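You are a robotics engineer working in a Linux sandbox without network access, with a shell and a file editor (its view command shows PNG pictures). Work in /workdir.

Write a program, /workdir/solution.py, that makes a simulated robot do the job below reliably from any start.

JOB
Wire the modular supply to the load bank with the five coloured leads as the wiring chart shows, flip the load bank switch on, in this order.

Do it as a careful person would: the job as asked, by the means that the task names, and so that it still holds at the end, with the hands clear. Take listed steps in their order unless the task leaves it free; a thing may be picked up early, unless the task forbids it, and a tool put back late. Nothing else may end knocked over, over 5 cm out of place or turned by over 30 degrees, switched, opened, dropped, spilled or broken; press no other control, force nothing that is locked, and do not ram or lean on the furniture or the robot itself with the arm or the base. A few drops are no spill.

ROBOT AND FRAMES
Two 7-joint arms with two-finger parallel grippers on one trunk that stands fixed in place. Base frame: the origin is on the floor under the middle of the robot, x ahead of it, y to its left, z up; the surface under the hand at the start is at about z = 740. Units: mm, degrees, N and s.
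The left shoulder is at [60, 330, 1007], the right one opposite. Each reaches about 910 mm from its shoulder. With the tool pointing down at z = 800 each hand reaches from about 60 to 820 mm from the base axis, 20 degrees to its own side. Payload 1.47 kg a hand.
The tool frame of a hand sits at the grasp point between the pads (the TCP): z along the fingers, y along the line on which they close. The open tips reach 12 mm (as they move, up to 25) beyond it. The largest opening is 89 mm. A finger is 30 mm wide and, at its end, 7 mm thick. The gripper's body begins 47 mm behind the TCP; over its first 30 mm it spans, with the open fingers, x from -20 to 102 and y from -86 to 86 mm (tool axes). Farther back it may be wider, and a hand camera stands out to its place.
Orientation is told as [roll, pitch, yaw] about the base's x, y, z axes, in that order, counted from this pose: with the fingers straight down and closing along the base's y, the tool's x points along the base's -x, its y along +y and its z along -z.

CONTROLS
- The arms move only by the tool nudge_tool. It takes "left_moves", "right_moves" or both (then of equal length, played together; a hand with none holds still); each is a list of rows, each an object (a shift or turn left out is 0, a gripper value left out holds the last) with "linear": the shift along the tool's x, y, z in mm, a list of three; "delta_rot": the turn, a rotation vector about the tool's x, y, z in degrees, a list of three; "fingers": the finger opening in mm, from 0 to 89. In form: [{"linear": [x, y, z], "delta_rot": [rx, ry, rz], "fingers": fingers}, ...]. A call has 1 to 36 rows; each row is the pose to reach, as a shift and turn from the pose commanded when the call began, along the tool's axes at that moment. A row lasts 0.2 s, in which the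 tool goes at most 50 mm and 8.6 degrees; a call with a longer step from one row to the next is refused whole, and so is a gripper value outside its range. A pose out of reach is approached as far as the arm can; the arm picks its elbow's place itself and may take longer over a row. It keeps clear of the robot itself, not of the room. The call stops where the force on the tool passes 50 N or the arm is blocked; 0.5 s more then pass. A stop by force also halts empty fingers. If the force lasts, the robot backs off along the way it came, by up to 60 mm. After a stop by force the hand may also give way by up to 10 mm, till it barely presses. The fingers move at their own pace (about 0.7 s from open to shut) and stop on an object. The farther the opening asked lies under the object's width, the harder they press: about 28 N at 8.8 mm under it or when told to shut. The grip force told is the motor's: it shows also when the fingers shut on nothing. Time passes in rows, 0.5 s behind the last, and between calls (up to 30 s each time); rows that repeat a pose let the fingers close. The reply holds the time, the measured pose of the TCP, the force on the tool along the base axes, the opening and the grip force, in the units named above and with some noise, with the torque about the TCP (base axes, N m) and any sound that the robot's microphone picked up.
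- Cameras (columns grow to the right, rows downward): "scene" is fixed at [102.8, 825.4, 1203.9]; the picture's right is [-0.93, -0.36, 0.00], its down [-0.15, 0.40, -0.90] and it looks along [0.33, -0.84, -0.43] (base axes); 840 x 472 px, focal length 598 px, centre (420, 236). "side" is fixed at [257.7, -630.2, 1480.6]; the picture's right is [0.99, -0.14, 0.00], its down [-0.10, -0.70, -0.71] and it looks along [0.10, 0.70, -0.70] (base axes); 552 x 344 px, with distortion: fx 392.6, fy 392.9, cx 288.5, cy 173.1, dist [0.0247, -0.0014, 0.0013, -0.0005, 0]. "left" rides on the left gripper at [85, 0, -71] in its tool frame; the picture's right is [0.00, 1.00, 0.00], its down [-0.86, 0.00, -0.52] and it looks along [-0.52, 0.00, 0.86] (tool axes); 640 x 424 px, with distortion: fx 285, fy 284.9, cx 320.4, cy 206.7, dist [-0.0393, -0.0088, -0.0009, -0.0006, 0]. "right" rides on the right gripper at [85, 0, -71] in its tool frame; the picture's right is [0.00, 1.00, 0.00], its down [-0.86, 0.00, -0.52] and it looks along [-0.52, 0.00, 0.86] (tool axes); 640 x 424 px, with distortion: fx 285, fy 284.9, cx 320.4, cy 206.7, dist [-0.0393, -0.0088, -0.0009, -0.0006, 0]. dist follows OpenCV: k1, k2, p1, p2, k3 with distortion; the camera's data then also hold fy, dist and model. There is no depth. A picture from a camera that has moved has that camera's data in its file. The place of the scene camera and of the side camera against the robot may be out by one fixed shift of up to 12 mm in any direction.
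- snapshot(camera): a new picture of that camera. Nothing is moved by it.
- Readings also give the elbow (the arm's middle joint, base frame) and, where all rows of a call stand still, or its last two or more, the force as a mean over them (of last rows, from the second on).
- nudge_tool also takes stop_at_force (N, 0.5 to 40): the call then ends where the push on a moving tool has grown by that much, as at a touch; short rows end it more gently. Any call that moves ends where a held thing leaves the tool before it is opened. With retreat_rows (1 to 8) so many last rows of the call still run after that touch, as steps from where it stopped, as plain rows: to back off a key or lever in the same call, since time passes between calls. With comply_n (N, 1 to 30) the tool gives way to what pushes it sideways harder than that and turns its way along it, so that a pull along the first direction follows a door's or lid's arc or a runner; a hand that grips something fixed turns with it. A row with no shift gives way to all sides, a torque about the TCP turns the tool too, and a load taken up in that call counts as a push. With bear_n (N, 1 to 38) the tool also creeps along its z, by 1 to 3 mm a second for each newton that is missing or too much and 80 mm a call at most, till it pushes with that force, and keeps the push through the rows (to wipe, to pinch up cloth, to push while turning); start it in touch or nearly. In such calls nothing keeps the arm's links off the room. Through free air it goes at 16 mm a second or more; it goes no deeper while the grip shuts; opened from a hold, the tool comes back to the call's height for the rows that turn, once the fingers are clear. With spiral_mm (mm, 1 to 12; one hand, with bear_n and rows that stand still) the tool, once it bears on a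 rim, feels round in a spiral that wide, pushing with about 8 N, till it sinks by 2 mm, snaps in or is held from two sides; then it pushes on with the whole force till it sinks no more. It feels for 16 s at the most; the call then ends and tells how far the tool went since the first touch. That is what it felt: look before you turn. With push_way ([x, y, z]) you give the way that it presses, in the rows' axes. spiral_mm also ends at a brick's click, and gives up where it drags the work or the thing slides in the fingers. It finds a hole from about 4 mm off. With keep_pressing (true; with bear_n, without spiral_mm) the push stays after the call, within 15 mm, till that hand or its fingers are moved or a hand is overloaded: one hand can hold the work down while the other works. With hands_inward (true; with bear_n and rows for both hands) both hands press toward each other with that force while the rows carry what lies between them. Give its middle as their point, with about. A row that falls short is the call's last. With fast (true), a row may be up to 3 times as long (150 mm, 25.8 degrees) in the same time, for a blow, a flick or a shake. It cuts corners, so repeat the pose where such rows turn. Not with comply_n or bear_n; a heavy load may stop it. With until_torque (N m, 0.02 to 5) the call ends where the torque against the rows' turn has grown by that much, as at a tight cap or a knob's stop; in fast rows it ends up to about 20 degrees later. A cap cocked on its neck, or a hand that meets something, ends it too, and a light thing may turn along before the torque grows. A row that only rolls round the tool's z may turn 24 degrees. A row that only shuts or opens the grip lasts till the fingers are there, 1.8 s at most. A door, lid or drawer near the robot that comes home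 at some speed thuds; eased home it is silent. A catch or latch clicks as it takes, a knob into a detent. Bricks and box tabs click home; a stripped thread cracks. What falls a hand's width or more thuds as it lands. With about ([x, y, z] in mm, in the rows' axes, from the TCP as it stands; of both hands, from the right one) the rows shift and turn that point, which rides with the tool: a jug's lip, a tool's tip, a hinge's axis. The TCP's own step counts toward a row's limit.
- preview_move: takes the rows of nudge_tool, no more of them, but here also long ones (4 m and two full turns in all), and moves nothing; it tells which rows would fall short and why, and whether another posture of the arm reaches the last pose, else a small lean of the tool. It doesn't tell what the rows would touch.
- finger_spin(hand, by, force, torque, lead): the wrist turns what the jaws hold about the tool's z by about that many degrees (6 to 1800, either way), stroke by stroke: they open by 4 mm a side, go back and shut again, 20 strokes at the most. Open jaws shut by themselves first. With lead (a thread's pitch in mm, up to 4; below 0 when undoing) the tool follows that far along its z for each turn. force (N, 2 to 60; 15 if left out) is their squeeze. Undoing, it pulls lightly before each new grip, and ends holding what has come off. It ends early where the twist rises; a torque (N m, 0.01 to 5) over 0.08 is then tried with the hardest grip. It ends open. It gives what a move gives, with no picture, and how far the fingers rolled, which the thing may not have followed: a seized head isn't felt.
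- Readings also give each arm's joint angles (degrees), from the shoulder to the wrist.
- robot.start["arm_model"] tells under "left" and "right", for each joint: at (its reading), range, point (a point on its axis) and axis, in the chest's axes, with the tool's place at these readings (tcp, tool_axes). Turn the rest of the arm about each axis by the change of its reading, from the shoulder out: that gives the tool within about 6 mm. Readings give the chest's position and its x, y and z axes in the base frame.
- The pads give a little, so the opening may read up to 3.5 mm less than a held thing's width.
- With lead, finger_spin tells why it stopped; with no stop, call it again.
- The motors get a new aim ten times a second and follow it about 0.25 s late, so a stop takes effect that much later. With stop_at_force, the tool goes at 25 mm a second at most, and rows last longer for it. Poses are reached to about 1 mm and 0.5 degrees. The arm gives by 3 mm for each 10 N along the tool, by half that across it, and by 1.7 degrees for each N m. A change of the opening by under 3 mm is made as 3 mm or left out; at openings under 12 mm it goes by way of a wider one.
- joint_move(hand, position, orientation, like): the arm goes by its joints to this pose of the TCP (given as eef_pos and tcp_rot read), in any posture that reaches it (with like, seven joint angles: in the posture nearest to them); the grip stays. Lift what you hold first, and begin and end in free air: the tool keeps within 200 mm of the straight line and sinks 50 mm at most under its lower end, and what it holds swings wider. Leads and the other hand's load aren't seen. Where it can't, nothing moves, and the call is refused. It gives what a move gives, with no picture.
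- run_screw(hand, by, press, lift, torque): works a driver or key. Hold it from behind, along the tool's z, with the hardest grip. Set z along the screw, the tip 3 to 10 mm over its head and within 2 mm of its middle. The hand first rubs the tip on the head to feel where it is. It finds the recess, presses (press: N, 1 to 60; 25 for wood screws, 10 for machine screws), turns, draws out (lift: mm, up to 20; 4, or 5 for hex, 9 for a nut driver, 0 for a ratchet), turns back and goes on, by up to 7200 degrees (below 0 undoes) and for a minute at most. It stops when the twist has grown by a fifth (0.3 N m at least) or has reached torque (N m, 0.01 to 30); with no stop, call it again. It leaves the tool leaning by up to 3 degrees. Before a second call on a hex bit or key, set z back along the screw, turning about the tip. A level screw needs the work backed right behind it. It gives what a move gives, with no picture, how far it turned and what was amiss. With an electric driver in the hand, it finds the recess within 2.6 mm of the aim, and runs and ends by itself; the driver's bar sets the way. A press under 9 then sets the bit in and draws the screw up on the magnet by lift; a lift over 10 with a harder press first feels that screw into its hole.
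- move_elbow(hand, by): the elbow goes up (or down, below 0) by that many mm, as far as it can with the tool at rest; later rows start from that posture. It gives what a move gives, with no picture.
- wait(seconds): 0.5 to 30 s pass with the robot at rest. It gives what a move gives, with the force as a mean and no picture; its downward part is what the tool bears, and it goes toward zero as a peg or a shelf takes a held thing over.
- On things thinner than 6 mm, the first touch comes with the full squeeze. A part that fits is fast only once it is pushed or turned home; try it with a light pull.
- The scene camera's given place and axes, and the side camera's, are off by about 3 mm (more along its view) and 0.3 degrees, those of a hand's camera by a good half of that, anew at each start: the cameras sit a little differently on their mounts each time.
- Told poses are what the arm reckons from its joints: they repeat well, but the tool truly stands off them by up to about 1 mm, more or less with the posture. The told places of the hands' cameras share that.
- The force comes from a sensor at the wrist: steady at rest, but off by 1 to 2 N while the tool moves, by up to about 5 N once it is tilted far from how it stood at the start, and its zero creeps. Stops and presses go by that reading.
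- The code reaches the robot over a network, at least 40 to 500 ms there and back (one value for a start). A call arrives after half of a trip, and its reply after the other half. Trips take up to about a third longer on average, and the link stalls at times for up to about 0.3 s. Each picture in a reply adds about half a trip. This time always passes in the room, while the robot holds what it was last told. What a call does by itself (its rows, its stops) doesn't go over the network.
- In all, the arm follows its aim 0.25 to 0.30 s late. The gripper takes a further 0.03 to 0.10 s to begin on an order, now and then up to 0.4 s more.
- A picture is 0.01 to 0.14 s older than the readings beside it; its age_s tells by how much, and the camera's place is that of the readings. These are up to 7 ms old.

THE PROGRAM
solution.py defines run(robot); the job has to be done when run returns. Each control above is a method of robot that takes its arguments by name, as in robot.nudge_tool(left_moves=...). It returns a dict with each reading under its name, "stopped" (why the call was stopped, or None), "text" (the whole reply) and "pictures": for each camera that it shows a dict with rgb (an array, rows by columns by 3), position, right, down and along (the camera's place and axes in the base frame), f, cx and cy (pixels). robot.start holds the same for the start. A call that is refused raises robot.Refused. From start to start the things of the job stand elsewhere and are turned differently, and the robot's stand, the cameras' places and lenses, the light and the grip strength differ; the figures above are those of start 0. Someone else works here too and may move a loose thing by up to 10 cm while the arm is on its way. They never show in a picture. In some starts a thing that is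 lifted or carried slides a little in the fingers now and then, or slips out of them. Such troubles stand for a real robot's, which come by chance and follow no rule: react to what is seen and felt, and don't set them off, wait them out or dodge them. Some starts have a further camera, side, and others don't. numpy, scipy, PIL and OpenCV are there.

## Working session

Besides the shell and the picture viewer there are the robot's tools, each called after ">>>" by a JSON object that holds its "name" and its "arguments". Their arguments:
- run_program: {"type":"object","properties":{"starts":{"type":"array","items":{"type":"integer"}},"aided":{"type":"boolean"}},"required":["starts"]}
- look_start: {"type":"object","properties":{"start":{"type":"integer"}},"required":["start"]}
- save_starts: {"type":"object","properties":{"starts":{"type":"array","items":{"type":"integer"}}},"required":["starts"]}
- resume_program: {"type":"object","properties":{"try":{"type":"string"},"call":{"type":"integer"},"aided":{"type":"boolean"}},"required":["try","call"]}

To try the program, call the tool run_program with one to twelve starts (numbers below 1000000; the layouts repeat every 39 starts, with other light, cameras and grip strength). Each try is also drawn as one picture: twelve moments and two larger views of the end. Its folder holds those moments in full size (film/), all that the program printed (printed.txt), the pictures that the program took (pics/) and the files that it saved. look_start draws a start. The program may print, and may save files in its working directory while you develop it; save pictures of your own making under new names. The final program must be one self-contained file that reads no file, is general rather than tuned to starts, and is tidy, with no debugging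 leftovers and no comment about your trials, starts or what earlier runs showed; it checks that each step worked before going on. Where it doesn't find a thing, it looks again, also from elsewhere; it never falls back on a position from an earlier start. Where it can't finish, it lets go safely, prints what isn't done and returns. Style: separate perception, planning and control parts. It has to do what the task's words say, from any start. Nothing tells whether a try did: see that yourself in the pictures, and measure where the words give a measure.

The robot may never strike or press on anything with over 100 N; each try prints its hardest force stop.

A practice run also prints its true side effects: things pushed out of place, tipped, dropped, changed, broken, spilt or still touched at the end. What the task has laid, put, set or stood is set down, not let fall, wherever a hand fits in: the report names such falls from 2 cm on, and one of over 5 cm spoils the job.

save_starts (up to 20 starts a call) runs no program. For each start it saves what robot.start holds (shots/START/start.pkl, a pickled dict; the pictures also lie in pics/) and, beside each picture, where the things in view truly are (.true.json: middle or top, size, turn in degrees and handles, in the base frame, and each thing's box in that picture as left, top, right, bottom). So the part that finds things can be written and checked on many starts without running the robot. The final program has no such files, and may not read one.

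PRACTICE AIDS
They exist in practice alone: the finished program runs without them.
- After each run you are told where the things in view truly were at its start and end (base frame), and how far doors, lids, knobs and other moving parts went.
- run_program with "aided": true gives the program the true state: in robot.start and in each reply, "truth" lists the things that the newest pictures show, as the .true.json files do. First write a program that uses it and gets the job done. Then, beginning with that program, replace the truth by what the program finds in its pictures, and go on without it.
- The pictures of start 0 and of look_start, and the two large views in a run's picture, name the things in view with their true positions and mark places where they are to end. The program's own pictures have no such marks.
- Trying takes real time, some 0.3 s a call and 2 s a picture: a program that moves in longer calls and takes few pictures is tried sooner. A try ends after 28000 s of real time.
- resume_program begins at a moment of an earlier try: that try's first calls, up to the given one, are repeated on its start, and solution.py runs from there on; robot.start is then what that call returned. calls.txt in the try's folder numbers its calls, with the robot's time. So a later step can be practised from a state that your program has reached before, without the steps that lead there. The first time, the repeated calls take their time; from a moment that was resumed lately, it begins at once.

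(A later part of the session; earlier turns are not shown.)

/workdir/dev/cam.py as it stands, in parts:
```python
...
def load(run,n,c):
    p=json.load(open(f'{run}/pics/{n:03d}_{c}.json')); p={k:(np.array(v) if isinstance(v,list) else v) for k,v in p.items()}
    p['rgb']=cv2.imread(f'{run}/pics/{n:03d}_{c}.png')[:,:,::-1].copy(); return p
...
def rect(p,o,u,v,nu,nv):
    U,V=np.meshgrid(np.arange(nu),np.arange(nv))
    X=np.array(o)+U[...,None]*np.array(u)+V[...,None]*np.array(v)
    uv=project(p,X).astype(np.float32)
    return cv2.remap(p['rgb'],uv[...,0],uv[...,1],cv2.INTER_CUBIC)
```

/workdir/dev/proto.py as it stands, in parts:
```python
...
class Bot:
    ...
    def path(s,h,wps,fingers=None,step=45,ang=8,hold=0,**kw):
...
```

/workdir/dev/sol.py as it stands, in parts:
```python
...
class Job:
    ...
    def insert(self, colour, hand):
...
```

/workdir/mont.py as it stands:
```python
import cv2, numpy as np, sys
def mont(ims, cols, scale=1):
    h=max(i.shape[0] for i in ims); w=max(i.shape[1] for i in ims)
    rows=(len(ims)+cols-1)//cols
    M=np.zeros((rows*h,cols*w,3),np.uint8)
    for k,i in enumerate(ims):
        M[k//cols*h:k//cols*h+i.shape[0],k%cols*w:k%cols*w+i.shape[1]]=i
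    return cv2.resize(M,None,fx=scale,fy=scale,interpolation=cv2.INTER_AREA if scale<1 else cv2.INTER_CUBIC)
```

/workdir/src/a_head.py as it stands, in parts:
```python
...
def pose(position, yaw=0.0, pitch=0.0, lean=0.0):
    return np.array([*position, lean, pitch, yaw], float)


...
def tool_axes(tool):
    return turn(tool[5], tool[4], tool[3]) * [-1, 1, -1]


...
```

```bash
    chain = line[np.linspace(0, len(line) - 1, round(len(line) / 75) + 1 + (len(line) < 38)).astype(int)]
    links = np.linalg.norm(np.diff(chain, axis=0), axis=1)
    away = heading_of(chain[0] - chain[1])
    shifts = np.array([length * direction(away + angle)[:2] for length in (50, 80, 110, 140, 170, 200)
                       for angle in range(-90, 91, 15)])
    chains = np.repeat(chain[None], len(shifts), 0)
    for share in np.linspace(0, 1, 30):
        chains[:, 0] = chain[0] + share * shifts
        for k, link in enumerate(links):
            lag = chains[:, k + 1] - chains[:, k]
            chains[:, k + 1] = chains[:, k] + link * lag / np.linalg.norm(lag, axis=1, keepdims=True)

    def cost(k):
        target = moved(grasp.tool, (*shifts[k], 0))
        if min(clearance(moved(grasp.tool, (*share * shifts[k], 0)), CORD_OPENING) for share in (0.15, 0.5, 1)) < 4:
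            return np.inf
        if not table.read(table.top, target[:3] - [50, 0, 0]) or SIDE[grasp.hand] * target[1] < -170:
            return np.inf
        if end.anchor is not None and np.linalg.norm((target[:3] - end.anchor)[:2]) > CORD_LENGTH - grasp.along:
            return np.inf
        plug = Plug(np.array([*chains[k, -1], BODY_HALF[2]]), heading_of(chains[k, -1] - chains[k, -2]))
        return awkwardness(end, plug, table) + np.linalg.norm(shifts[k]) / 120

    costs = [cost(k) for k in range(len(shifts))]
    return shifts[np.argmin(costs)] if np.isfinite(min(costs)) else None


def loose_ends(colour, lead, open_hands, anchor):
    """The lead's loose ends; of two, the one more to the left goes to the supply."""
    if len(open_hands) == 1:
        return [End(colour, open_hands[0], lead.cord, lead.plugs[0], anchor)]
    ends = [End(colour, None, lead.cord, lead.plugs[0]), End(colour, None, lead.cord[::-1], lead.plugs[1])]
    ends.sort(key=lambda end: -end.place[1])
    for end, hand in zip(ends, HANDS):
        end.hand = hand
    return ends


def finished_loop(sockets):
    """About where a cord will lie once it joins these two sockets."""
    middle, half = np.mean(sockets, 0), abs(sockets[0][1] - sockets[1][1]) / 2
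    depth = np.sqrt(2 * (CORD_LENGTH / np.pi) ** 2 - half ** 2)
    angles = np.linspace(0, np.pi, 80)
    return np.stack([-33 - depth * np.sin(angles), middle[1] + half * np.cos(angles)], 1)


def next_colour(ends, loops, lies_on, setbacks):
    """The lead to do next: upper ones first, and none whose loop would bury a loose plug."""
    def harm(first, later):
        buried = sum(np.exp(-(np.linalg.norm(loops[first] - end.place[:2], axis=1).min() / 28) ** 2)
                     for end in ends[later])
        nearer = ends[later][0].cord[:, 0].mean() > ends[first][0].cord[:, 0].mean()
        return (2.0 * ((later, first) in lies_on) + 2.0 * buried + 0.7 * nearer
                + 1.5 * (len(ends[later]) < len(ends[first])) + 0.6 * max(0, setbacks[first] - 3))

    harms = {pair: harm(*pair) for pair in itertools.permutations(ends, 2)}
    return min(itertools.permutations(ends),
               key=lambda order: sum(harms[pair] for pair in itertools.combinations(order, 2)))[0]


def view_from_above(hand, place, heading):
    """A pose that puts the hand's camera nearly straight over that place."""
    yaws = [wrist_yaw(hand, heading), wrist_yaw(hand, heading + 180)]
    yaw = next(yaw for yaw in yaws if yaw is not None)
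    views = [pose((*(place + ahead * direction(yaw))[:2], TRAVEL_HEIGHT), yaw) for ahead in (55, 25, 0)]
    return next((view for view in views if clearance(view) > 8), moved(views[-1], (-60, 0, 0)))


def carry_path(tool, socket):
    """From a grasp on the table to just above and before the socket, low over the other leads."""
    lifted = moved(tool, -12 * direction(tool[5]))
    lifted[0], lifted[2] = min(lifted[0], -50), CARRY_HEIGHT
    hover = pose((socket[0] - GRIP_BACK - NOSE_TIP - 16, socket[1], CARRY_HEIGHT))
    return [moved(tool, (0, 0, 14)), lifted, hover]

E
cat > src/d_control.py <<'E'

# ======================================================================================
# Control
# ======================================================================================

ROW_SHIFT, ROW_TURN, MAX_ROWS = 45.0, 7.5, 36
TOUCH_FORCE, SNAG_FORCE, PUSH_FORCE = 4.0, 10.0, 41.0


class Rig:
    """The two arms and their cameras, in the bench frame."""

    def __init__(self, robot):
        self.robot, self.reply, self.heard = robot, robot.start, ""
        self.origin, self.yaw = np.zeros(3), 0.0
        self.camera_offsets = {hand: np.zeros(3) for hand in HANDS}
        self.table_chroma = dict.fromkeys(HANDS)
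        self.aims = {hand: np.zeros(6) for hand in HANDS}
        self._aim_where_it_is(HANDS)

    def set_frame(self, origin, yaw):
        """Go on in the frame that has this origin and yaw in the present one."""
        for hand, aim in self.aims.items():
            self.aims[hand] = pose((aim[:3] - origin) @ turn(yaw), aim[5] - yaw, aim[4], aim[3])
        self.origin, self.yaw = self.origin + turn(self.yaw) @ origin, self.yaw + yaw

    def tool(self, hand):
        lean, pitch, yaw = self.reply[f"{hand}_tcp_rot"]
        position = (self.reply[f"{hand}_eef_pos"] - self.origin) @ turn(self.yaw)
        return pose(position, wrapped(yaw - self.yaw, self.aims[hand][5]), pitch, lean)

    def force(self, hand):
        return np.array(self.reply[f"{hand}_contact_force"]) @ turn(self.yaw)

    def width(self, hand):
        return self.reply[f"{hand}_width"]

    def look(self, hand):
        self.reply = self.robot.snapshot(camera=hand)
        shot, tool = self.reply["pictures"][hand], self.tool(hand)
        position = (shot["position"] - self.origin) @ turn(self.yaw) + tool_axes(tool) @ self.camera_offsets[hand]
        axes = np.array([shot["right"], shot["down"], shot["along"]]) @ turn(self.yaw)
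        return Picture(shot, position, axes, tool, self.width(hand), self.table_chroma[hand])

    def move(self, paths, fingers=None, guard=None, hold=0):
        """Lead the hands through their lists of poses together; False if they were stopped.

        fingers maps hands to openings, and guard is the rise in force that ends the move.
        """
        hands, fingers = list(paths), fingers or {}
        rows = self._rows(paths)
        rows += [rows[-1]] * hold
        self.heard = ""
        while rows:
            turned = [abs(row[:, 3:] - [self.aims[hand][3:] for hand in hands]).max() for row in rows]
            count = min([MAX_ROWS, len(rows)] + [k for k, angle in enumerate(turned) if angle > 140])
            part, rows = rows[:count], rows[count:]
            arguments = {f"{hand}_moves": [self._step(hand, row[k], fingers.get(hand)) for row in part]
                         for k, hand in enumerate(hands)}
            self.reply = self.robot.nudge_tool(**arguments, **({"stop_at_force": guard} if guard else {}))
            self.heard += " ".join(line for line in self.reply["text"].splitlines() if line.startswith("heard"))
            if not self.reply["stopped"]:
                self.aims.update(zip(hands, part[-1]))
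                continue
            self._aim_where_it_is(hands)
            if "left the tool" not in self.reply["stopped"]:
                return False
            # One hand has lost what it held; the move goes on, and the caller sees the empty grip.
            here = np.array([self.aims[hand] for hand in hands])
            rest = part[np.argmin([abs(row - here).sum() for row in part]):] + rows
            rows = self._rows({hand: [row[k] for row in rest] for k, hand in enumerate(hands)})
        return True

    def go(self, hand, *path, fingers=None, **options):
        return self.move({hand: path}, {hand: fingers}, **options)

    def shift(self, hand, shift, **options):
        return self.go(hand, moved(self.aims[hand], shift), **options)

    def travel(self, paths, fingers=None):
        """A move through free air; True if the hands arrived."""
        self.move(paths, fingers, hold=1)
        astray = [hand for hand in paths if np.linalg.norm((self.tool(hand) - self.aims[hand])[:3]) > 2.5]
        self._aim_where_it_is(astray)
        return all(np.linalg.norm((self.tool(hand) - path[-1])[:3]) < 6 for hand, path in paths.items())

    def grip(self, hand, opening):
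        self.go(hand, self.aims[hand], fingers=opening, hold=2)
        return self.width(hand)

    def trim(self, hand, target):
        """Take out what the arm is off that pose by its own reading."""
        error = (target - self.tool(hand))[:3]
        if 0.5 < np.linalg.norm(error) < 4:
            self.shift(hand, error, hold=1)

    def _aim_where_it_is(self, hands):
        self.aims.update({hand: self.tool(hand) for hand in hands})

    def _rows(self, paths):
        rows, last = [], np.array([self.aims[hand] for hand in paths])
        for waypoint in np.stack(list(paths.values()), 1):
            change = waypoint - last
            count = max(1, np.linalg.norm(change[:, :3], axis=1).max() / ROW_SHIFT,
                        np.linalg.norm(change[:, 3:], axis=1).max() / ROW_TURN)
            rows += list(np.linspace(last, waypoint, int(np.ceil(count)) + 1)[1:])
            last = waypoint
        return rows

    def _step(self, hand, target, opening):
        axes = tool_axes(self.aims[hand])
        row = {"linear": ((target - self.aims[hand])[:3] @ axes).tolist(),
               "delta_rot": Rotation.from_matrix(axes.T @ tool_axes(target)).as_rotvec(degrees=True).tolist()}
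        return row if opening is None else {**row, "fingers": float(opening)}


def rise(rig, hand):
    """Draw the hand back along its fingers, then up to where it may travel."""
    tool = rig.aims[hand]
    if tool[2] < TRAVEL_HEIGHT - 5:
        backed = moved(tool, -30 * tool_axes(tool)[:, 2])
        rig.travel({hand: [backed, pose((*backed[:2], max(TRAVEL_HEIGHT, backed[2])), tool[5])]})


def close_on(rig, grasp):
    """From just above, go down and grip; returns the width held, or None if the way is blocked."""
    hand, target = grasp.hand, grasp.tool
    if grasp.kind == CORD:
        rig.go(hand, grasp.backed_off(-2.5), guard=TOUCH_FORCE)
        if rig.tool(hand)[2] > target[2] + 3:
            return None
        rig.shift(hand, (0, 0, 0.3))
    elif rig.go(hand, target, guard=TOUCH_FORCE, hold=1):
        rig.trim(hand, target)
    elif rig.tool(hand)[2] > target[2] + 2:
        return None
    return rig.grip(hand, 0)


def set_down(rig, hand, target, opening):
    """Carry what is held low to that pose, lower it till it rests, and let go."""
    here, up = rig.aims[hand], (0, 0, 22)
    if rig.go(hand, moved(here, up), moved(target, up), guard=SNAG_FORCE):
        rig.go(hand, target, guard=TOUCH_FORCE)
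    else:
        rig.shift(hand, (0, 0, target[2] - rig.aims[hand][2]), guard=TOUCH_FORCE)
    rig.grip(hand, opening)
    rise(rig, hand)


def push_home(rig, hand, limit):
    """Push along x in steps, giving way across it, till the plug snaps or the force is at the limit."""
    for _ in range(12):
        force = rig.force(hand)
        step = min(4.0, (limit + force[0]) / 1.8)
        if step < 0.8:
            break
        rig.shift(hand, (step, 0.15 * force[1], 0.25 * force[2] + 0.25 * step), hold=1)
        if "snap" in rig.heard:
            return True
    return False


def ease_off(rig, hand):
    """Take the push off, so that the hand doesn't spring forward when it lets go."""
    here = rig.tool(hand)
    rig.go(hand, pose(here[:3] + [1, 0, 0]), hold=1)

E
cat > src/e_job.py <<'E'

# ======================================================================================
# The job
# ======================================================================================

MAX_ROUNDS = 60


class Unfinished(Exception):
    """The job can't go on."""


class Job:
    def __init__(self, robot):
        self.rig = Rig(robot)
        self.sockets, self.wiring = {}, {}
        self.seated = {colour: set() for colour in COLOURS}
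        self.setbacks = dict.fromkeys(COLOURS, 0)
        self.failures = []
        self.switched = False

    def socket(self, colour, hand):
        return self.sockets[hand][self.wiring[colour][hand]]

    def open_hands(self, colour):
        return [hand for hand in HANDS if hand not in self.seated[colour]]

    def wired(self):
        return not any(self.open_hands(colour) for colour in COLOURS)

    def look_with_both(self, x, y, z, pitch):
        """A picture from either hand, with the hands open and mirroring each other."""
        self.rig.travel({hand: [pose((x, SIDE[hand] * y, z), pitch=pitch)] for hand in HANDS},
                        dict.fromkeys(HANDS, OPEN))
        return {hand: self.rig.look(hand) for hand in HANDS}

    @staticmethod
    def parked(hand):
        return pose((-110, SIDE[hand] * 330, 240))

    # ---- finding the bench

    def find_bench(self):
        rig, taken = self.rig, []
        for x, y, z, pitch in ((400, 220, 1030, 20), (400, 190, 1100, -5), (350, 260, 1120, -15), (450, 170, 1140, 5)):
            taken.append(self.look_with_both(x, y, z, pitch))
            if len(taken) == 1:
                rig.table_chroma = {hand: taken[0][hand].table_chroma for hand in HANDS}
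            elif (frame := find_boxes(list(taken[-1].values()))) is not None:
                break
        else:
            raise Unfinished("the supply and the load bank weren't found")
        rig.camera_offsets = {hand: camera_offset([pictures[hand] for pictures in taken]) for hand in HANDS}
        rig.set_frame(np.array([*frame[:2], TABLE_HEIGHT]), frame[2])

    def find_sockets(self):
        """Measure both rows of sockets, and lay the frame along them; returns pictures of the faces."""
        rig = self.rig
        for nearer in (0, 10, -15):
            level = self.look_with_both(-115 + nearer, 125, 105, -25)
            steep = self.look_with_both(-55 + nearer, 125, 120, -8)
            shifts = {hand: socket_shift([level[hand], steep[hand]], hand) for hand in HANDS}
            if any(shift is None for shift in shifts.values()):
                continue
            middles = {hand: SOCKETS[hand].mean(0) + shifts[hand] for hand in HANDS}
            origin = (shifts["left"] + shifts["right"]) / 2
            origin[2] *= abs(origin[2]) > 3
            yaw = heading_of(middles["left"] - middles["right"]) - 90
            yaw *= abs(yaw) > 0.6
            rig.set_frame(origin, yaw)
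            self.sockets = {hand: SOCKETS[hand] - SOCKETS[hand].mean(0) + (middles[hand] - origin) @ turn(yaw)
                            for hand in HANDS}
            return {hand: [read_label(level[hand], socket + shifts[hand], hand) for socket in SOCKETS[hand]]
                    for hand in HANDS}
        raise Unfinished("the sockets weren't found")

    def read_wiring(self, labels):
        for hand, x, z in (("left", -130, 360), ("right", -110, 340), ("left", -80, 330)):
            paths = {other: [self.parked(other)] for other in HANDS}
            paths[hand] = [pose((x, SIDE[hand] * 20, z), SIDE[hand] * 5, pitch=-35)]
            self.rig.travel(paths)
            self.wiring = read_chart(self.rig.look(hand), labels)
            if self.wiring:
                return
        raise Unfinished("the wiring chart couldn't be read")

    # ---- wiring

    def survey(self, attempt):
        """The table from above; later attempts look from somewhat other places."""
        aside = (0, 40, -30)[attempt % 3]
        near_edge = 370 - self.rig.origin[0]
        rows = [self.look_with_both(x, 200 + aside, 275, 12) for x in (-45, near_edge)]
        return TableMap([picture for row in rows for picture in row.values()])

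    def work_on_a_lead(self, table):
        """Choose a lead, and either plug it in or bring an end of it to a better place."""
        leads, ends = {}, {}
        for colour in filter(self.open_hands, COLOURS):
            anchors = [self.socket(colour, hand) for hand in self.seated[colour]]
            if lead := table.lead(colour, anchors):
                leads[colour] = lead
                ends[colour] = loose_ends(colour, lead, self.open_hands(colour), anchors[0] if anchors else None)
        if not ends:
            return False
        loops = {colour: finished_loop([self.socket(colour, hand) for hand in HANDS]) for colour in ends}
        colour = next_colour(ends, loops, table.lies_on(leads), self.setbacks)
        self.setbacks[colour] += 1

        grasps = self.choose_grasps(ends[colour], table)
        ready = [grasp for grasp in grasps if grasp.kind == READY]
        if ready and (len(ready) == len(grasps) or self.setbacks[colour] % 5 == 0):
            self.connect(ready, table)
        elif grasps:
            self.rearrange(min((grasp for grasp in grasps if grasp.kind != READY), key=lambda grasp: grasp.cost), table)
        return bool(grasps)

    def choose_grasps(self, ends, table):
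        """Look closely at the ends, and find the best grasp for each that has one."""
        rig = self.rig
        if len(ends) == 2 and ends[0].place[1] - ends[1].place[1] < HANDS_APART:
            ends = [max(ends, key=lambda end: SIDE[end.hand] * end.place[1])]
        paths = {hand: [self.parked(hand)] for hand in HANDS}
        for end in ends:
            heading = end.plug.heading if end.plug else heading_of(end.cord[0] - end.cord[:8][-1])
            paths[end.hand] = [view_from_above(end.hand, end.place, heading)]
        rig.travel(paths, dict.fromkeys(HANDS, PLUG_OPENING))
        grasps = []
        for end in ends:
            end.picture = rig.look(end.hand)
            plug, close = plug_in_view(end.picture, end.colour, end.place)
            if end.plug and not plug and close.read(close.labels, end.place) == TABLE:
                return []
            end.plug = plug if plug and table.read(table.top, plug.centre) else None
            grasps.append(best_grasp([*body_grasps(end, close), *cord_grasps(end, table)], self.failures))
        return [grasp for grasp in grasps if grasp]

    def take(self, grasp):
        """Go over the grasp, correct it by a last look, and grip; returns the width held or None."""
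        rig, hand, end = self.rig, grasp.hand, grasp.end
        above = grasp.backed_off(55)
        path = [above]
        if np.linalg.norm((above - rig.aims[hand])[:2]) > 70 or abs(above[5] - rig.aims[hand][5]) > 20 or above[3]:
            path.insert(0, grasp.backed_off(110))
        width = None
        if rig.travel({hand: path}, {hand: grasp.opening}) and self.correct(grasp, rig.look(hand)):
            rig.go(hand, grasp.backed_off(40))
            width = close_on(rig, grasp)
        low, high = (2.0, 6.5) if grasp.kind == CORD else (12.5, 21.0)
        if width is not None and low < width < high:
            return width
        self.failures.append(grasp)
        rig.grip(hand, grasp.opening)
        rise(rig, hand)
        return None

    @staticmethod
    def correct(grasp, picture):
        """Fit the grasp to a last picture; False if the lead no longer lies as planned."""
        end, tool = grasp.end, grasp.tool
        if grasp.kind == CORD:
            seen = cord_in_view(picture, end.colour, tool[:3])
            if seen is None:
                return False
            place, heading = seen
            across = direction(heading + 90)[:2]
            yaw = tool[5] + np.clip(wrapped(2 * (heading - tool[5])) / 2, -15, 15)
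            grasp.tool = pose((*tool[:2] + across * ((place - tool[:2]) @ across), tool[2]), yaw)
            return clearance(grasp.tool, grasp.opening) > 1
        plug = PlugMatcher([end.picture, picture], end.colour, end.plug.centre).refine(end.plug, [1, 1, 2, 3, 0])
        if PlugMatcher([picture], end.colour, plug.centre).score(np.array([*plug.centre, plug.heading, 0])) < 0.3:
            return False
        if plug.centre[2] < -1:
            return False
        if plug.centre[2] < BODY_HALF[2] + 2.5:
            plug.centre[2] = BODY_HALF[2]
        grasp.tool = body_grip(plug, tool[5] + plug.heading - end.plug.heading, grasp.along, tool[3])
        end.plug = plug
        return clearance(grasp.tool) > 1

    def rearrange(self, grasp, table):
        rig, hand = self.rig, grasp.hand
        other = HANDS[hand == "left"]
        rig.travel({other: [self.parked(other)]})
        shift = tow_shift(grasp, table) if grasp.kind == CORD else None
        if grasp.kind == CORD and shift is None:
            self.failures.append(grasp)
        elif self.take(grasp) is None:
            return
        elif grasp.kind == CORD:
            set_down(rig, hand, moved(grasp.tool, (*shift, 1.5)), grasp.opening)
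        else:
            self.lay_down(grasp, table)

    def lay_down(self, grasp, table):
        """Lay the held plug flat on a clear place."""
        rig, hand, end = self.rig, grasp.hand, grasp.end
        turned = rig.aims[hand][5] - grasp.tool[5]
        centre = end.plug.centre + (rig.aims[hand] - grasp.tool)[:3]
        plug = resting_place(end, Plug(centre, end.plug.heading + turned), table)
        yaw = grasp.tool[5] + plug.heading - end.plug.heading
        set_down(rig, hand, body_grip(plug, yaw, grasp.along, grasp.tool[3]), PLUG_OPENING)

    def connect(self, grasps, table):
        """Take the plugs, carry them together before their sockets, and put them in."""
        rig, held = self.rig, []
        for grasp in grasps:
            width = self.take(grasp)
            if width is not None and 15.6 < width < 18.0:
                held.append(grasp)
                continue
            for other in held:
                rig.grip(other.hand, PLUG_OPENING)
                rise(rig, other.hand)
            if width is not None:
                self.lay_down(grasp, table)
            return
        colour = held[0].end.colour
        arrived = rig.move({grasp.hand: carry_path(rig.aims[grasp.hand], self.socket(colour, grasp.hand))
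                            for grasp in held}, guard=SNAG_FORCE, hold=1)
        for grasp in held:
            if rig.width(grasp.hand) < 12:
                rise(rig, grasp.hand)
            elif arrived and self.insert(colour, grasp.hand):
                self.seated[colour].add(grasp.hand)
            elif rig.width(grasp.hand) < 12:
                rise(rig, grasp.hand)
            else:
                self.lay_down(grasp, table)
        self.check_seats()

    def insert(self, colour, hand):
        rig, socket = self.rig, self.socket(colour, hand)
        picture = rig.look(hand)
        plug = plug_in_hand(picture, colour, GRIP_BACK)
        if plug is None:
            return False
        nose = plug.at(NOSE_TIP) - picture.tool[:3]
        nose[1] = 0
        hover = rig.aims[hand]
        for higher in (0, 3, -3):
            entry = pose(socket - nose + [0, 0, higher])
            before = moved(entry, (-9, 0, 0))
            if rig.width(hand) < 12 or not rig.go(hand, before, guard=SNAG_FORCE, hold=1):
                break
            rig.trim(hand, before)
            rig.shift(hand, (22, 0, 0), guard=TOUCH_FORCE)
            snapped = "snap" in rig.heard or push_home(rig, hand, PUSH_FORCE)
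            ease_off(rig, hand)
            if snapped:
                rig.grip(hand, 22)
                rise(rig, hand)
                return True
            rig.shift(hand, (-14, 0, 0))
        rig.go(hand, hover)
        return False

    def check_seats(self):
        pictures = self.look_with_both(-25, 125, TRAVEL_HEIGHT, 0)
        for colour in COLOURS:
            for hand in list(self.seated[colour]):
                gap = seat_gap(pictures[hand], colour, self.socket(colour, hand))
                if gap is None:
                    self.seated[colour].discard(hand)

    def wire(self):
        idle = 0
        for _ in range(MAX_ROUNDS):
            idle = 0 if self.work_on_a_lead(self.survey(idle)) else idle + 1
            if self.wired():
                return
            if idle > 6:
                break
        raise Unfinished("not all leads could be plugged in")

    # ---- switching on

    def switch_on(self):
        rig, hand = self.rig, "right"
        for _ in range(4):
            knob = knob_place(self.look_with_both(10, 125, 190, 0)[hand])
            if knob is not None and knob[1] < KNOB_ON[1] + 5:
                self.switched = True
                return
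            if knob is None:
                continue
            beside = pose(knob + [0, 22, 22])
            rig.travel({"left": [self.parked("left")], hand: [moved(beside, (0, 0, 45))]}, {hand: 0})
            rig.grip(hand, 0)
            rig.go(hand, beside, guard=TOUCH_FORCE)
            for _ in range(14):
                rig.shift(hand, (0, -4, 0), hold=1)
                push = rig.force(hand)[1]
                if push > PUSH_FORCE - 5 or (rig.tool(hand)[1] < KNOB_ON[1] + 15.5 and push > 3):
                    break
            rig.go(hand, moved(rig.tool(hand), (0, 6, 0)))
            rig.shift(hand, (0, 0, 50))
        raise Unfinished("the load bank's switch wasn't seen to be on")

    def clear_hands(self):
        for hand in HANDS:
            rise(self.rig, hand)
        self.rig.travel({hand: [self.parked(hand)] for hand in HANDS}, dict.fromkeys(HANDS, OPEN))


def run(robot):
    job = Job(robot)
    try:
        job.find_bench()
        job.read_wiring(job.find_sockets())
        job.wire()
        job.switch_on()
    except Unfinished as trouble:
        print("Not done:", trouble)
    job.clear_hands()
E
python3 - <<'E'
p='/workdir/src/b_perception.py'; s=open(p).read()
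s=s.replace('''def read_chart(chart, faces, sockets):''','''def read_label(picture, socket, hand):
    return read_glyph(picture, socket + [0, 0, 27], np.array([0, 0, 1.0]), 12, light_ink=hand == "left")


def read_chart(chart, labels):''')
s=s.replace('''        on_box = [read_glyph(faces[hand], socket + [0, 0, 27], np.array([0, 0, 1.0]), 12, hand == "left")
                  for socket in sockets[hand]]
''','').replace("np.array(on_box).T","np.array(labels[hand]).T")
open(p,'w').write(s)
p='/workdir/src/c_planning.py'; s=open(p).read()
s=s.replace("    anchor: np.ndarray = None\n","    anchor: np.ndarray = None\n    picture: Picture = None\n").replace("        on_top = under_fingers(table, tool, 0.7, 7)\n        cost = (0","        cost = (0")
open(p,'w').write(s)
E
cat > dev/debug.py <<'E'
import pickle, sys, time, traceback
np.set_printoptions(precision=1, suppress=True, linewidth=220)
_LOG = open('log.txt', 'w'); _S = {'n': 0, 'rig': None, 'truth': [], 'calls': 0}
def log(*a):
    print(*a, file=_LOG, flush=True)
def _who():
    names = [f.name for f in traceback.extract_stack() if f.name not in ('_who', '_look', '_move', 'go', 'shift', 'travel', 'wrapper', '<dictcomp>', '<listcomp>', 'look_with_both')]
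    return names[-1]
_look0, _move0 = Rig.look, Rig.move
def _look(self, hand):
    p = _look0(self, hand); _S['rig'] = self
    lens = {k: v for k, v in p.lens.items() if k != 'rgb'}
    T = self.reply.get('truth') or []
    T = [dict(t, centre=(np.array(t['centre']) - self.origin) @ turn(self.yaw)) for t in T if 'centre' in t]
    _S['truth'] = T
    with open('data.pkl', 'ab') as f:
        pickle.dump(dict(png=cv2.imencode('.png', p.lens['rgb'])[1], lens=lens, position=p.position, axes=p.axes, tool=p.tool, width=self.width(hand),
                         chroma=p.table_chroma, cam=hand, tag=_who(), truth=T), f)
    log('  PIC', _S['n'], _who(), hand); _S['n'] += 1
    return p
def _move(self, paths, fingers=None, guard=None, hold=0):
    ok = _move0(self, paths, fingers, guard, hold)
    for h in paths:
        log('    mv', f"{self.reply['clock']:.1f}", _who(), h, np.array(paths[h][-1]), 'err', self.tool(h) - paths[h][-1], 'F', self.force(h), 'w', self.width(h), 'J7', self.reply[h + '_joint angles'][6], self.heard, (self.reply['stopped'] or '')[:70])
    return ok
Rig.look, Rig.move = _look, _move
def _fmt(v):
    if isinstance(v, Grasp): return f"<{v.end.colour} {v.kind} {v.hand} {v.tool} cost {v.cost:.2f} along {v.along}>"
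    if isinstance(v, Plug): return f"<plug {v.centre} h {v.heading:.1f} p {v.pitch:.1f} s {v.score:.2f}>"
    if isinstance(v, (list, tuple)): return '[' + ', '.join(map(_fmt, v)) + ']'
    if isinstance(v, float): return f"{v:.2f}"
    if isinstance(v, (np.ndarray, str, int, bool, dict, set, type(None), np.bool_)): return str(v)[:260]
    return '.'
def _true(colour, near):
    T = [t for t in _S['truth'] if t['name'] == colour + ' lead plug']
    if not T: return ''
    t = min(T, key=lambda t: np.linalg.norm(t['centre'] - near))
    return f"TRUE {t['centre']} h {t['yaw'] + 90} tilt {t['tilt']} z {t['foot_top_z']}"
def _wrap(owner, name, extra=None):
    f = owner[name] if isinstance(owner, dict) else getattr(owner, name)
    def wrapper(*a, **k):
        r = f(*a, **k); log(name.upper(), _fmt(r), extra(r, *a) if extra else ''); return r
    if isinstance(owner, dict): owner[name] = wrapper
    else: setattr(owner, name, staticmethod(wrapper) if isinstance(owner.__dict__[name], staticmethod) else wrapper)
G = globals()
for _n in ('camera_offset', 'find_boxes', 'socket_shift', 'read_chart', 'tow_shift', 'resting_place', 'knob_place', 'push_home', 'cord_in_view'): _wrap(G, _n)
_wrap(G, 'next_colour', lambda r, ends, loops, on, sb: f"{on} " + ' '.join(f"{c[0]}:{e.place[:2].round()}{'' if e.plug else '?'}" for c in ends for e in ends[c]))
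_wrap(G, 'plug_in_view', lambda r, p, c, near: _true(c, near))
_wrap(G, 'plug_in_hand', lambda r, p, c, *a: f"{c} tool {p.tool} " + _true(c, p.tool[:3]))
_wrap(G, 'seat_gap', lambda r, p, c, s: f"{c} {s} " + _true(c, s))
_wrap(Job, 'choose_grasps'); _wrap(Job, 'take', lambda r, j, g: _fmt(g)); _wrap(Job, 'insert', lambda r, j, c, h: f"{c} {h}")
_wrap(Job, 'correct', lambda r, g, p: _fmt(g.end.plug) + ' ' + _true(g.end.colour, g.tool[:3]))
_wrap(Job, 'find_sockets', lambda r, j: '') if False else None
_run0 = run
def run(robot):
    t = time.time()
    try: _run0(robot)
    except Exception: log(traceback.format_exc()); raise
    finally: log('END', _S['rig'].reply['clock'], 'real', time.time() - t, 'cpu', time.process_time(), 'origin', _S['rig'].origin, _S['rig'].yaw)
E
cat > dev/rd.py <<'E'
import sys; sys.path.insert(0,'dev')
from off import *
def read(run):
    out=[]
    with open('runs/'+run+'/data.pkl','rb') as f:
        while True:
            try: out.append(pickle.load(f))
            except EOFError: return out
def rgb(d): return cv2.imdecode(d['png'],1)
def pic(d): return Picture(dict(d['lens'],rgb=rgb(d)),d['position'],d['axes'],d['tool'],d['width'],d['chroma'])
def show(d,g=.75): return np.ascontiguousarray((255*(rgb(d)[::-1,::-1,::-1]/255.)**g).astype(np.uint8))
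if __name__=='__main__':
    run,sel,cols,scale=sys.argv[1],sys.argv[2].split(','),int(sys.argv[3]),float(sys.argv[4]); D=read(run); ims=[]
    if sel==['maps']:
        I=[i for i,d in enumerate(D) if d['tag']=='survey']
        for k in range(0,len(I),4):
            P=[pic(D[i]) for i in I[k:k+4]]
            X=grid(np.arange(60,-400,-1.5),np.arange(480,-480,-1.5),[4]).reshape(307,640,3); im=np.zeros((307,640,3),np.uint8); best=np.full((307,640),1e9)
            for p in P:
                d=np.linalg.norm(X-p.position,axis=-1); ok=(p.labels_at(X)!=HIDDEN)&(d<best); uv=p.project(X).astype(np.float32)
                w=cv2.remap(p.lens['rgb'],uv[...,0],uv[...,1],cv2.INTER_LINEAR)[:,:,::-1]*(150/np.median(p.grey[:200])); im[ok]=w.clip(0,255)[ok]; best[ok]=d[ok]
            cv2.putText(im,str(I[k]),(5,25),0,.8,(0,255,0),2); ims.append(im)
    for i,d in enumerate(D):
        if str(i) in sel or d['tag'] in sel or d['tag']+':'+d['cam'] in sel or any('-' in s and int(s.split('-')[0])<=i<=int(s.split('-')[1]) for s in sel):
            im=show(d); cv2.putText(im,f"{i} {d['tag']} {d['cam']}",(5,415),0,.8,(0,255,0),2); ims.append(im)
    cv2.imwrite(sys.argv[5] if len(sys.argv)>5 else 'v/a.png',mont(ims,cols,scale))
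E
python3 build.py dev/debug.py; cat > t1.py <<'E'
import sys; sys.path.insert(0,'dev')
from off import *
W={'red':(0,2),'yellow':(1,0),'blue':(2,4),'white':(3,1),'orange':(4,3)}
for s in range(39):
    O=origin(s); P=startpics(s,O,True); m=TableMap(P); L={c:m.lead(c,[]) for c in COLOURS}; t0=time.time()
    E={c:loose_ends(c,L[c],HANDS,None) for c in COLOURS}
    loops={c:finished_loop([SOCKETS[h][k] for h,k in zip(HANDS,W[c])]) for c in COLOURS}
    order=[];EE=dict(E)
    while EE: c=next_colour(EE,loops,m.lies_on(L),dict.fromkeys(COLOURS,0)); order.append(c[0]); del EE[c]
    msg=''
    for c in COLOURS:
        for e in E[c]:
            g=best_grasp([*body_grasps(e,m),*cord_grasps(e,m)],[])
            if g is None: msg+=f' {c[0]}{e.hand[0]}:NONE'
            elif g.kind==CORD: msg+=f' {c[0]}{e.hand[0]}:cord({e.place[0]:.0f}|{g.along:.0f},{g.cost:.1f})->{tow_shift(g,m)}'
            elif g.kind==BODY: msg+=f' {c[0]}{e.hand[0]}:body({e.place[0]:.0f}|{g.tool[3]:.0f},{g.along:.0f})->{(resting_place(e,e.plug,m).centre-e.place)[:2]}'
    print(s,''.join(order),f'{time.time()-t0:.1f}',msg)
E
python3 t1.py
```

```text
0 rybwo 0.5  or:cord(-248|208,2.5)->[49.2 -8.7] yr:NONE
1 rbywo 0.6  rl:body(-62|-10,7)->[-15. -30.]
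2 brywo 0.7  rr:body(-49|18,7)->[-15. -30.] or:cord(-227|24,1.7)->[18.4 46.5] br:NONE
3 rybwo 0.6  rl:body(-46|-18,18)->[-30.   0.]
4 yrbow 0.6  yr:body(-47|18,7)->[-90.  30.]
5 yrbwo 0.6  yl:body(-48|-18,18)->[-60. -30.]
6 rybwo 0.6  rl:body(-58|-10,7)->[-30.  30.]
7 rywbo 0.4 
8 yrbwo 0.4  yr:NONE
9 rybwo 0.6  br:body(-56|10,18)->[-30.   0.]
10 ryobw 0.6  rl:cord(-21|104,5.3)->[-160.8   55.1]
11 rbywo 0.6  yl:body(-27|-18,-16)->[-60.   0.]
12 rybwo 0.4 
13 wyrbo 0.6  wl:cord(-33|240,7.5)->[-137.3 -100.2]
14 yrbwo 0.6  rr:body(-37|18,-16)->[-120.   30.]
15 wrybo 1.0  rl:body(-51|-18,7)->[ 0. 60.] ol:body(-261|0,7)->[30.  0.] or:cord(-254|88,2.0)->[110.    3.1] wr:body(-49|18,-4)->[-30.  30.]
16 yrbwo 0.7  or:cord(-242|88,2.0)->[169.8  -7.4] yr:body(-18|18,-16)->[-120.   30.]
17 yrbwo 0.5  rl:body(-53|-18,18)->[-75. -30.] yr:NONE
18 rbywo 0.6  rl:body(-49|-18,18)->[-30. -30.]
19 rywbo 0.6  rl:body(-63|0,18)->[-15. -30.]
20 ryobw 0.6  rl:NONE yr:body(-56|10,7)->[-30.   0.]
21 rbywo 0.4 
22 rywbo 0.8  rl:body(-54|-18,18)->[-75.   0.] rr:body(-48|0,-4)->[-15.   0.]
23 rwybo 0.5 
24 rybow 0.4  rl:NONE
25 wbyro 0.8  rl:body(-63|-10,7)->[-15.   0.] yl:body(6|-10,7)->[-75.   0.]
26 rbyow 0.4  rl:NONE
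27 rywob 0.6  rr:NONE bl:cord(-294|48,1.9)->[ 74.5 -80.9]
28 bywro 0.4  rl:NONE br:NONE
29 yrbwo 0.4  rl:NONE
30 yrbwo 0.7  rl:body(-63|-10,7)->[-75.   0.] yr:NONE br:cord(-36|104,2.0)->[-107.2   24.7]
31 rywob 0.6  rl:body(-46|-18,-4)->[-30. -60.]
32 rybwo 0.8  yl:body(-41|-18,18)->[-90. -30.] br:cord(-39|72,1.9)->[-76.6  23.2]
33 wyrbo 0.7  rr:body(-45|18,-16)->[-90.  90.] wl:cord(-12|80,2.0)->[-65.2 -88.6]
34 ybrow 0.5  br:NONE
35 rybwo 0.4  or:NONE
36 yrbwo 0.6  rl:body(-51|-18,7)->[-30. -30.]
37 yrbwo 0.6  yl:body(-50|-18,7)->[-30. -30.]
38 brwyo 0.4  rl:NONE
```

```bash
cd /workdir && cat > t1.py <<'E'
import sys; sys.path.insert(0,'dev')
from off import *
import cam
ims=[]
for n,yaw in((7,0),(10,90)):
    p=cam.load('runs/006_start0',n,'right'); T=np.array([330,130,950.]); R=tool_axes(pose(T,yaw))
    # plane y=130 (base), 0.4 mm/px
    im=cam.rect(p,T+[-140,0,150],[.4,0,0],[0,0,-.4],700,470)[:,:,::-1].copy()
    for k in range(-140,141,20): cv2.line(im,(int((k+140)/.4),0),(int((k+140)/.4),470),(0,200,0),1); cv2.putText(im,str(k),(int((k+140)/.4),465),0,.4,(0,0,255))
    for k in range(-20,151,20): cv2.line(im,(0,int((150-k)/.4)),(700,int((150-k)/.4)),(0,200,0),1); cv2.putText(im,str(k),(0,int((150-k)/.4)),0,.4,(0,0,255))
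    print(p['position']); ims.append(im)
cv2.imwrite('v/a.png',mont(ims,2,1.15))
E
python3 t1.py
```

```text
[ 311.  -185.8 1040.1]
[ 311.  -185.8 1040.1]
```

View /workdir/v/a.png

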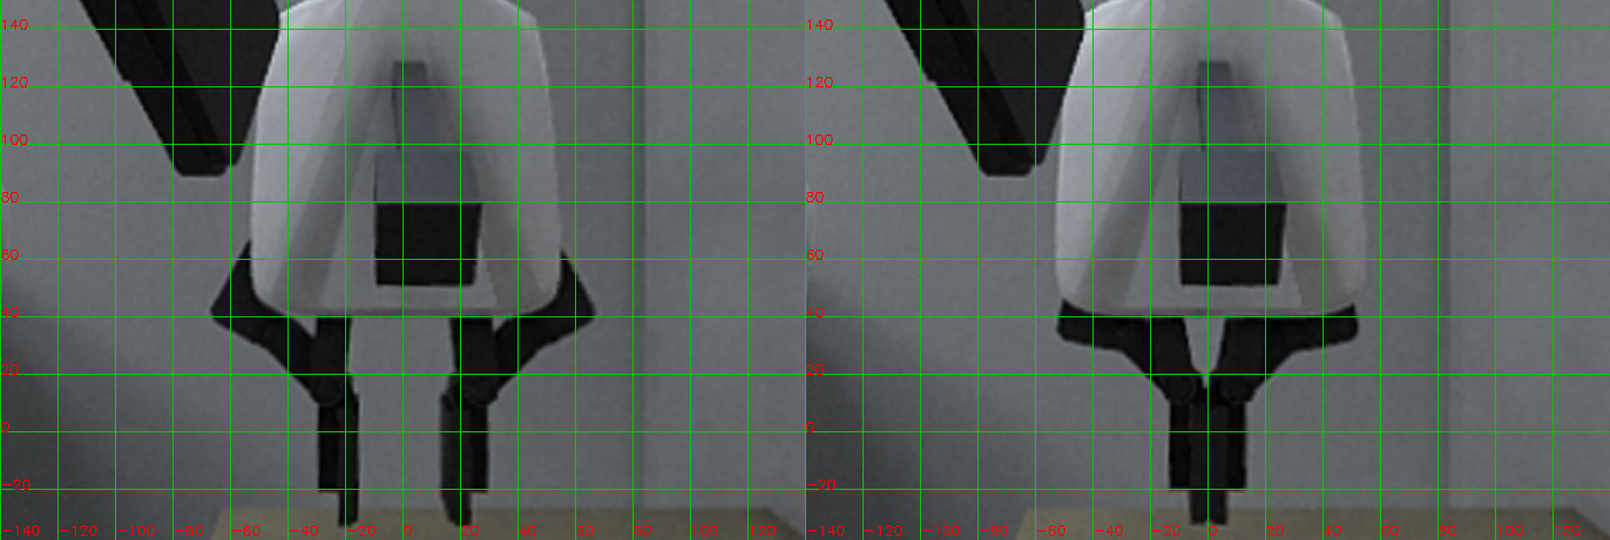

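```bash
cd /workdir && sed -i 's/((7,0),(10,90))/((5,0),)/' t1.py && python3 t1.py
```

```text
[ 311.  -185.6 1039.8]
```

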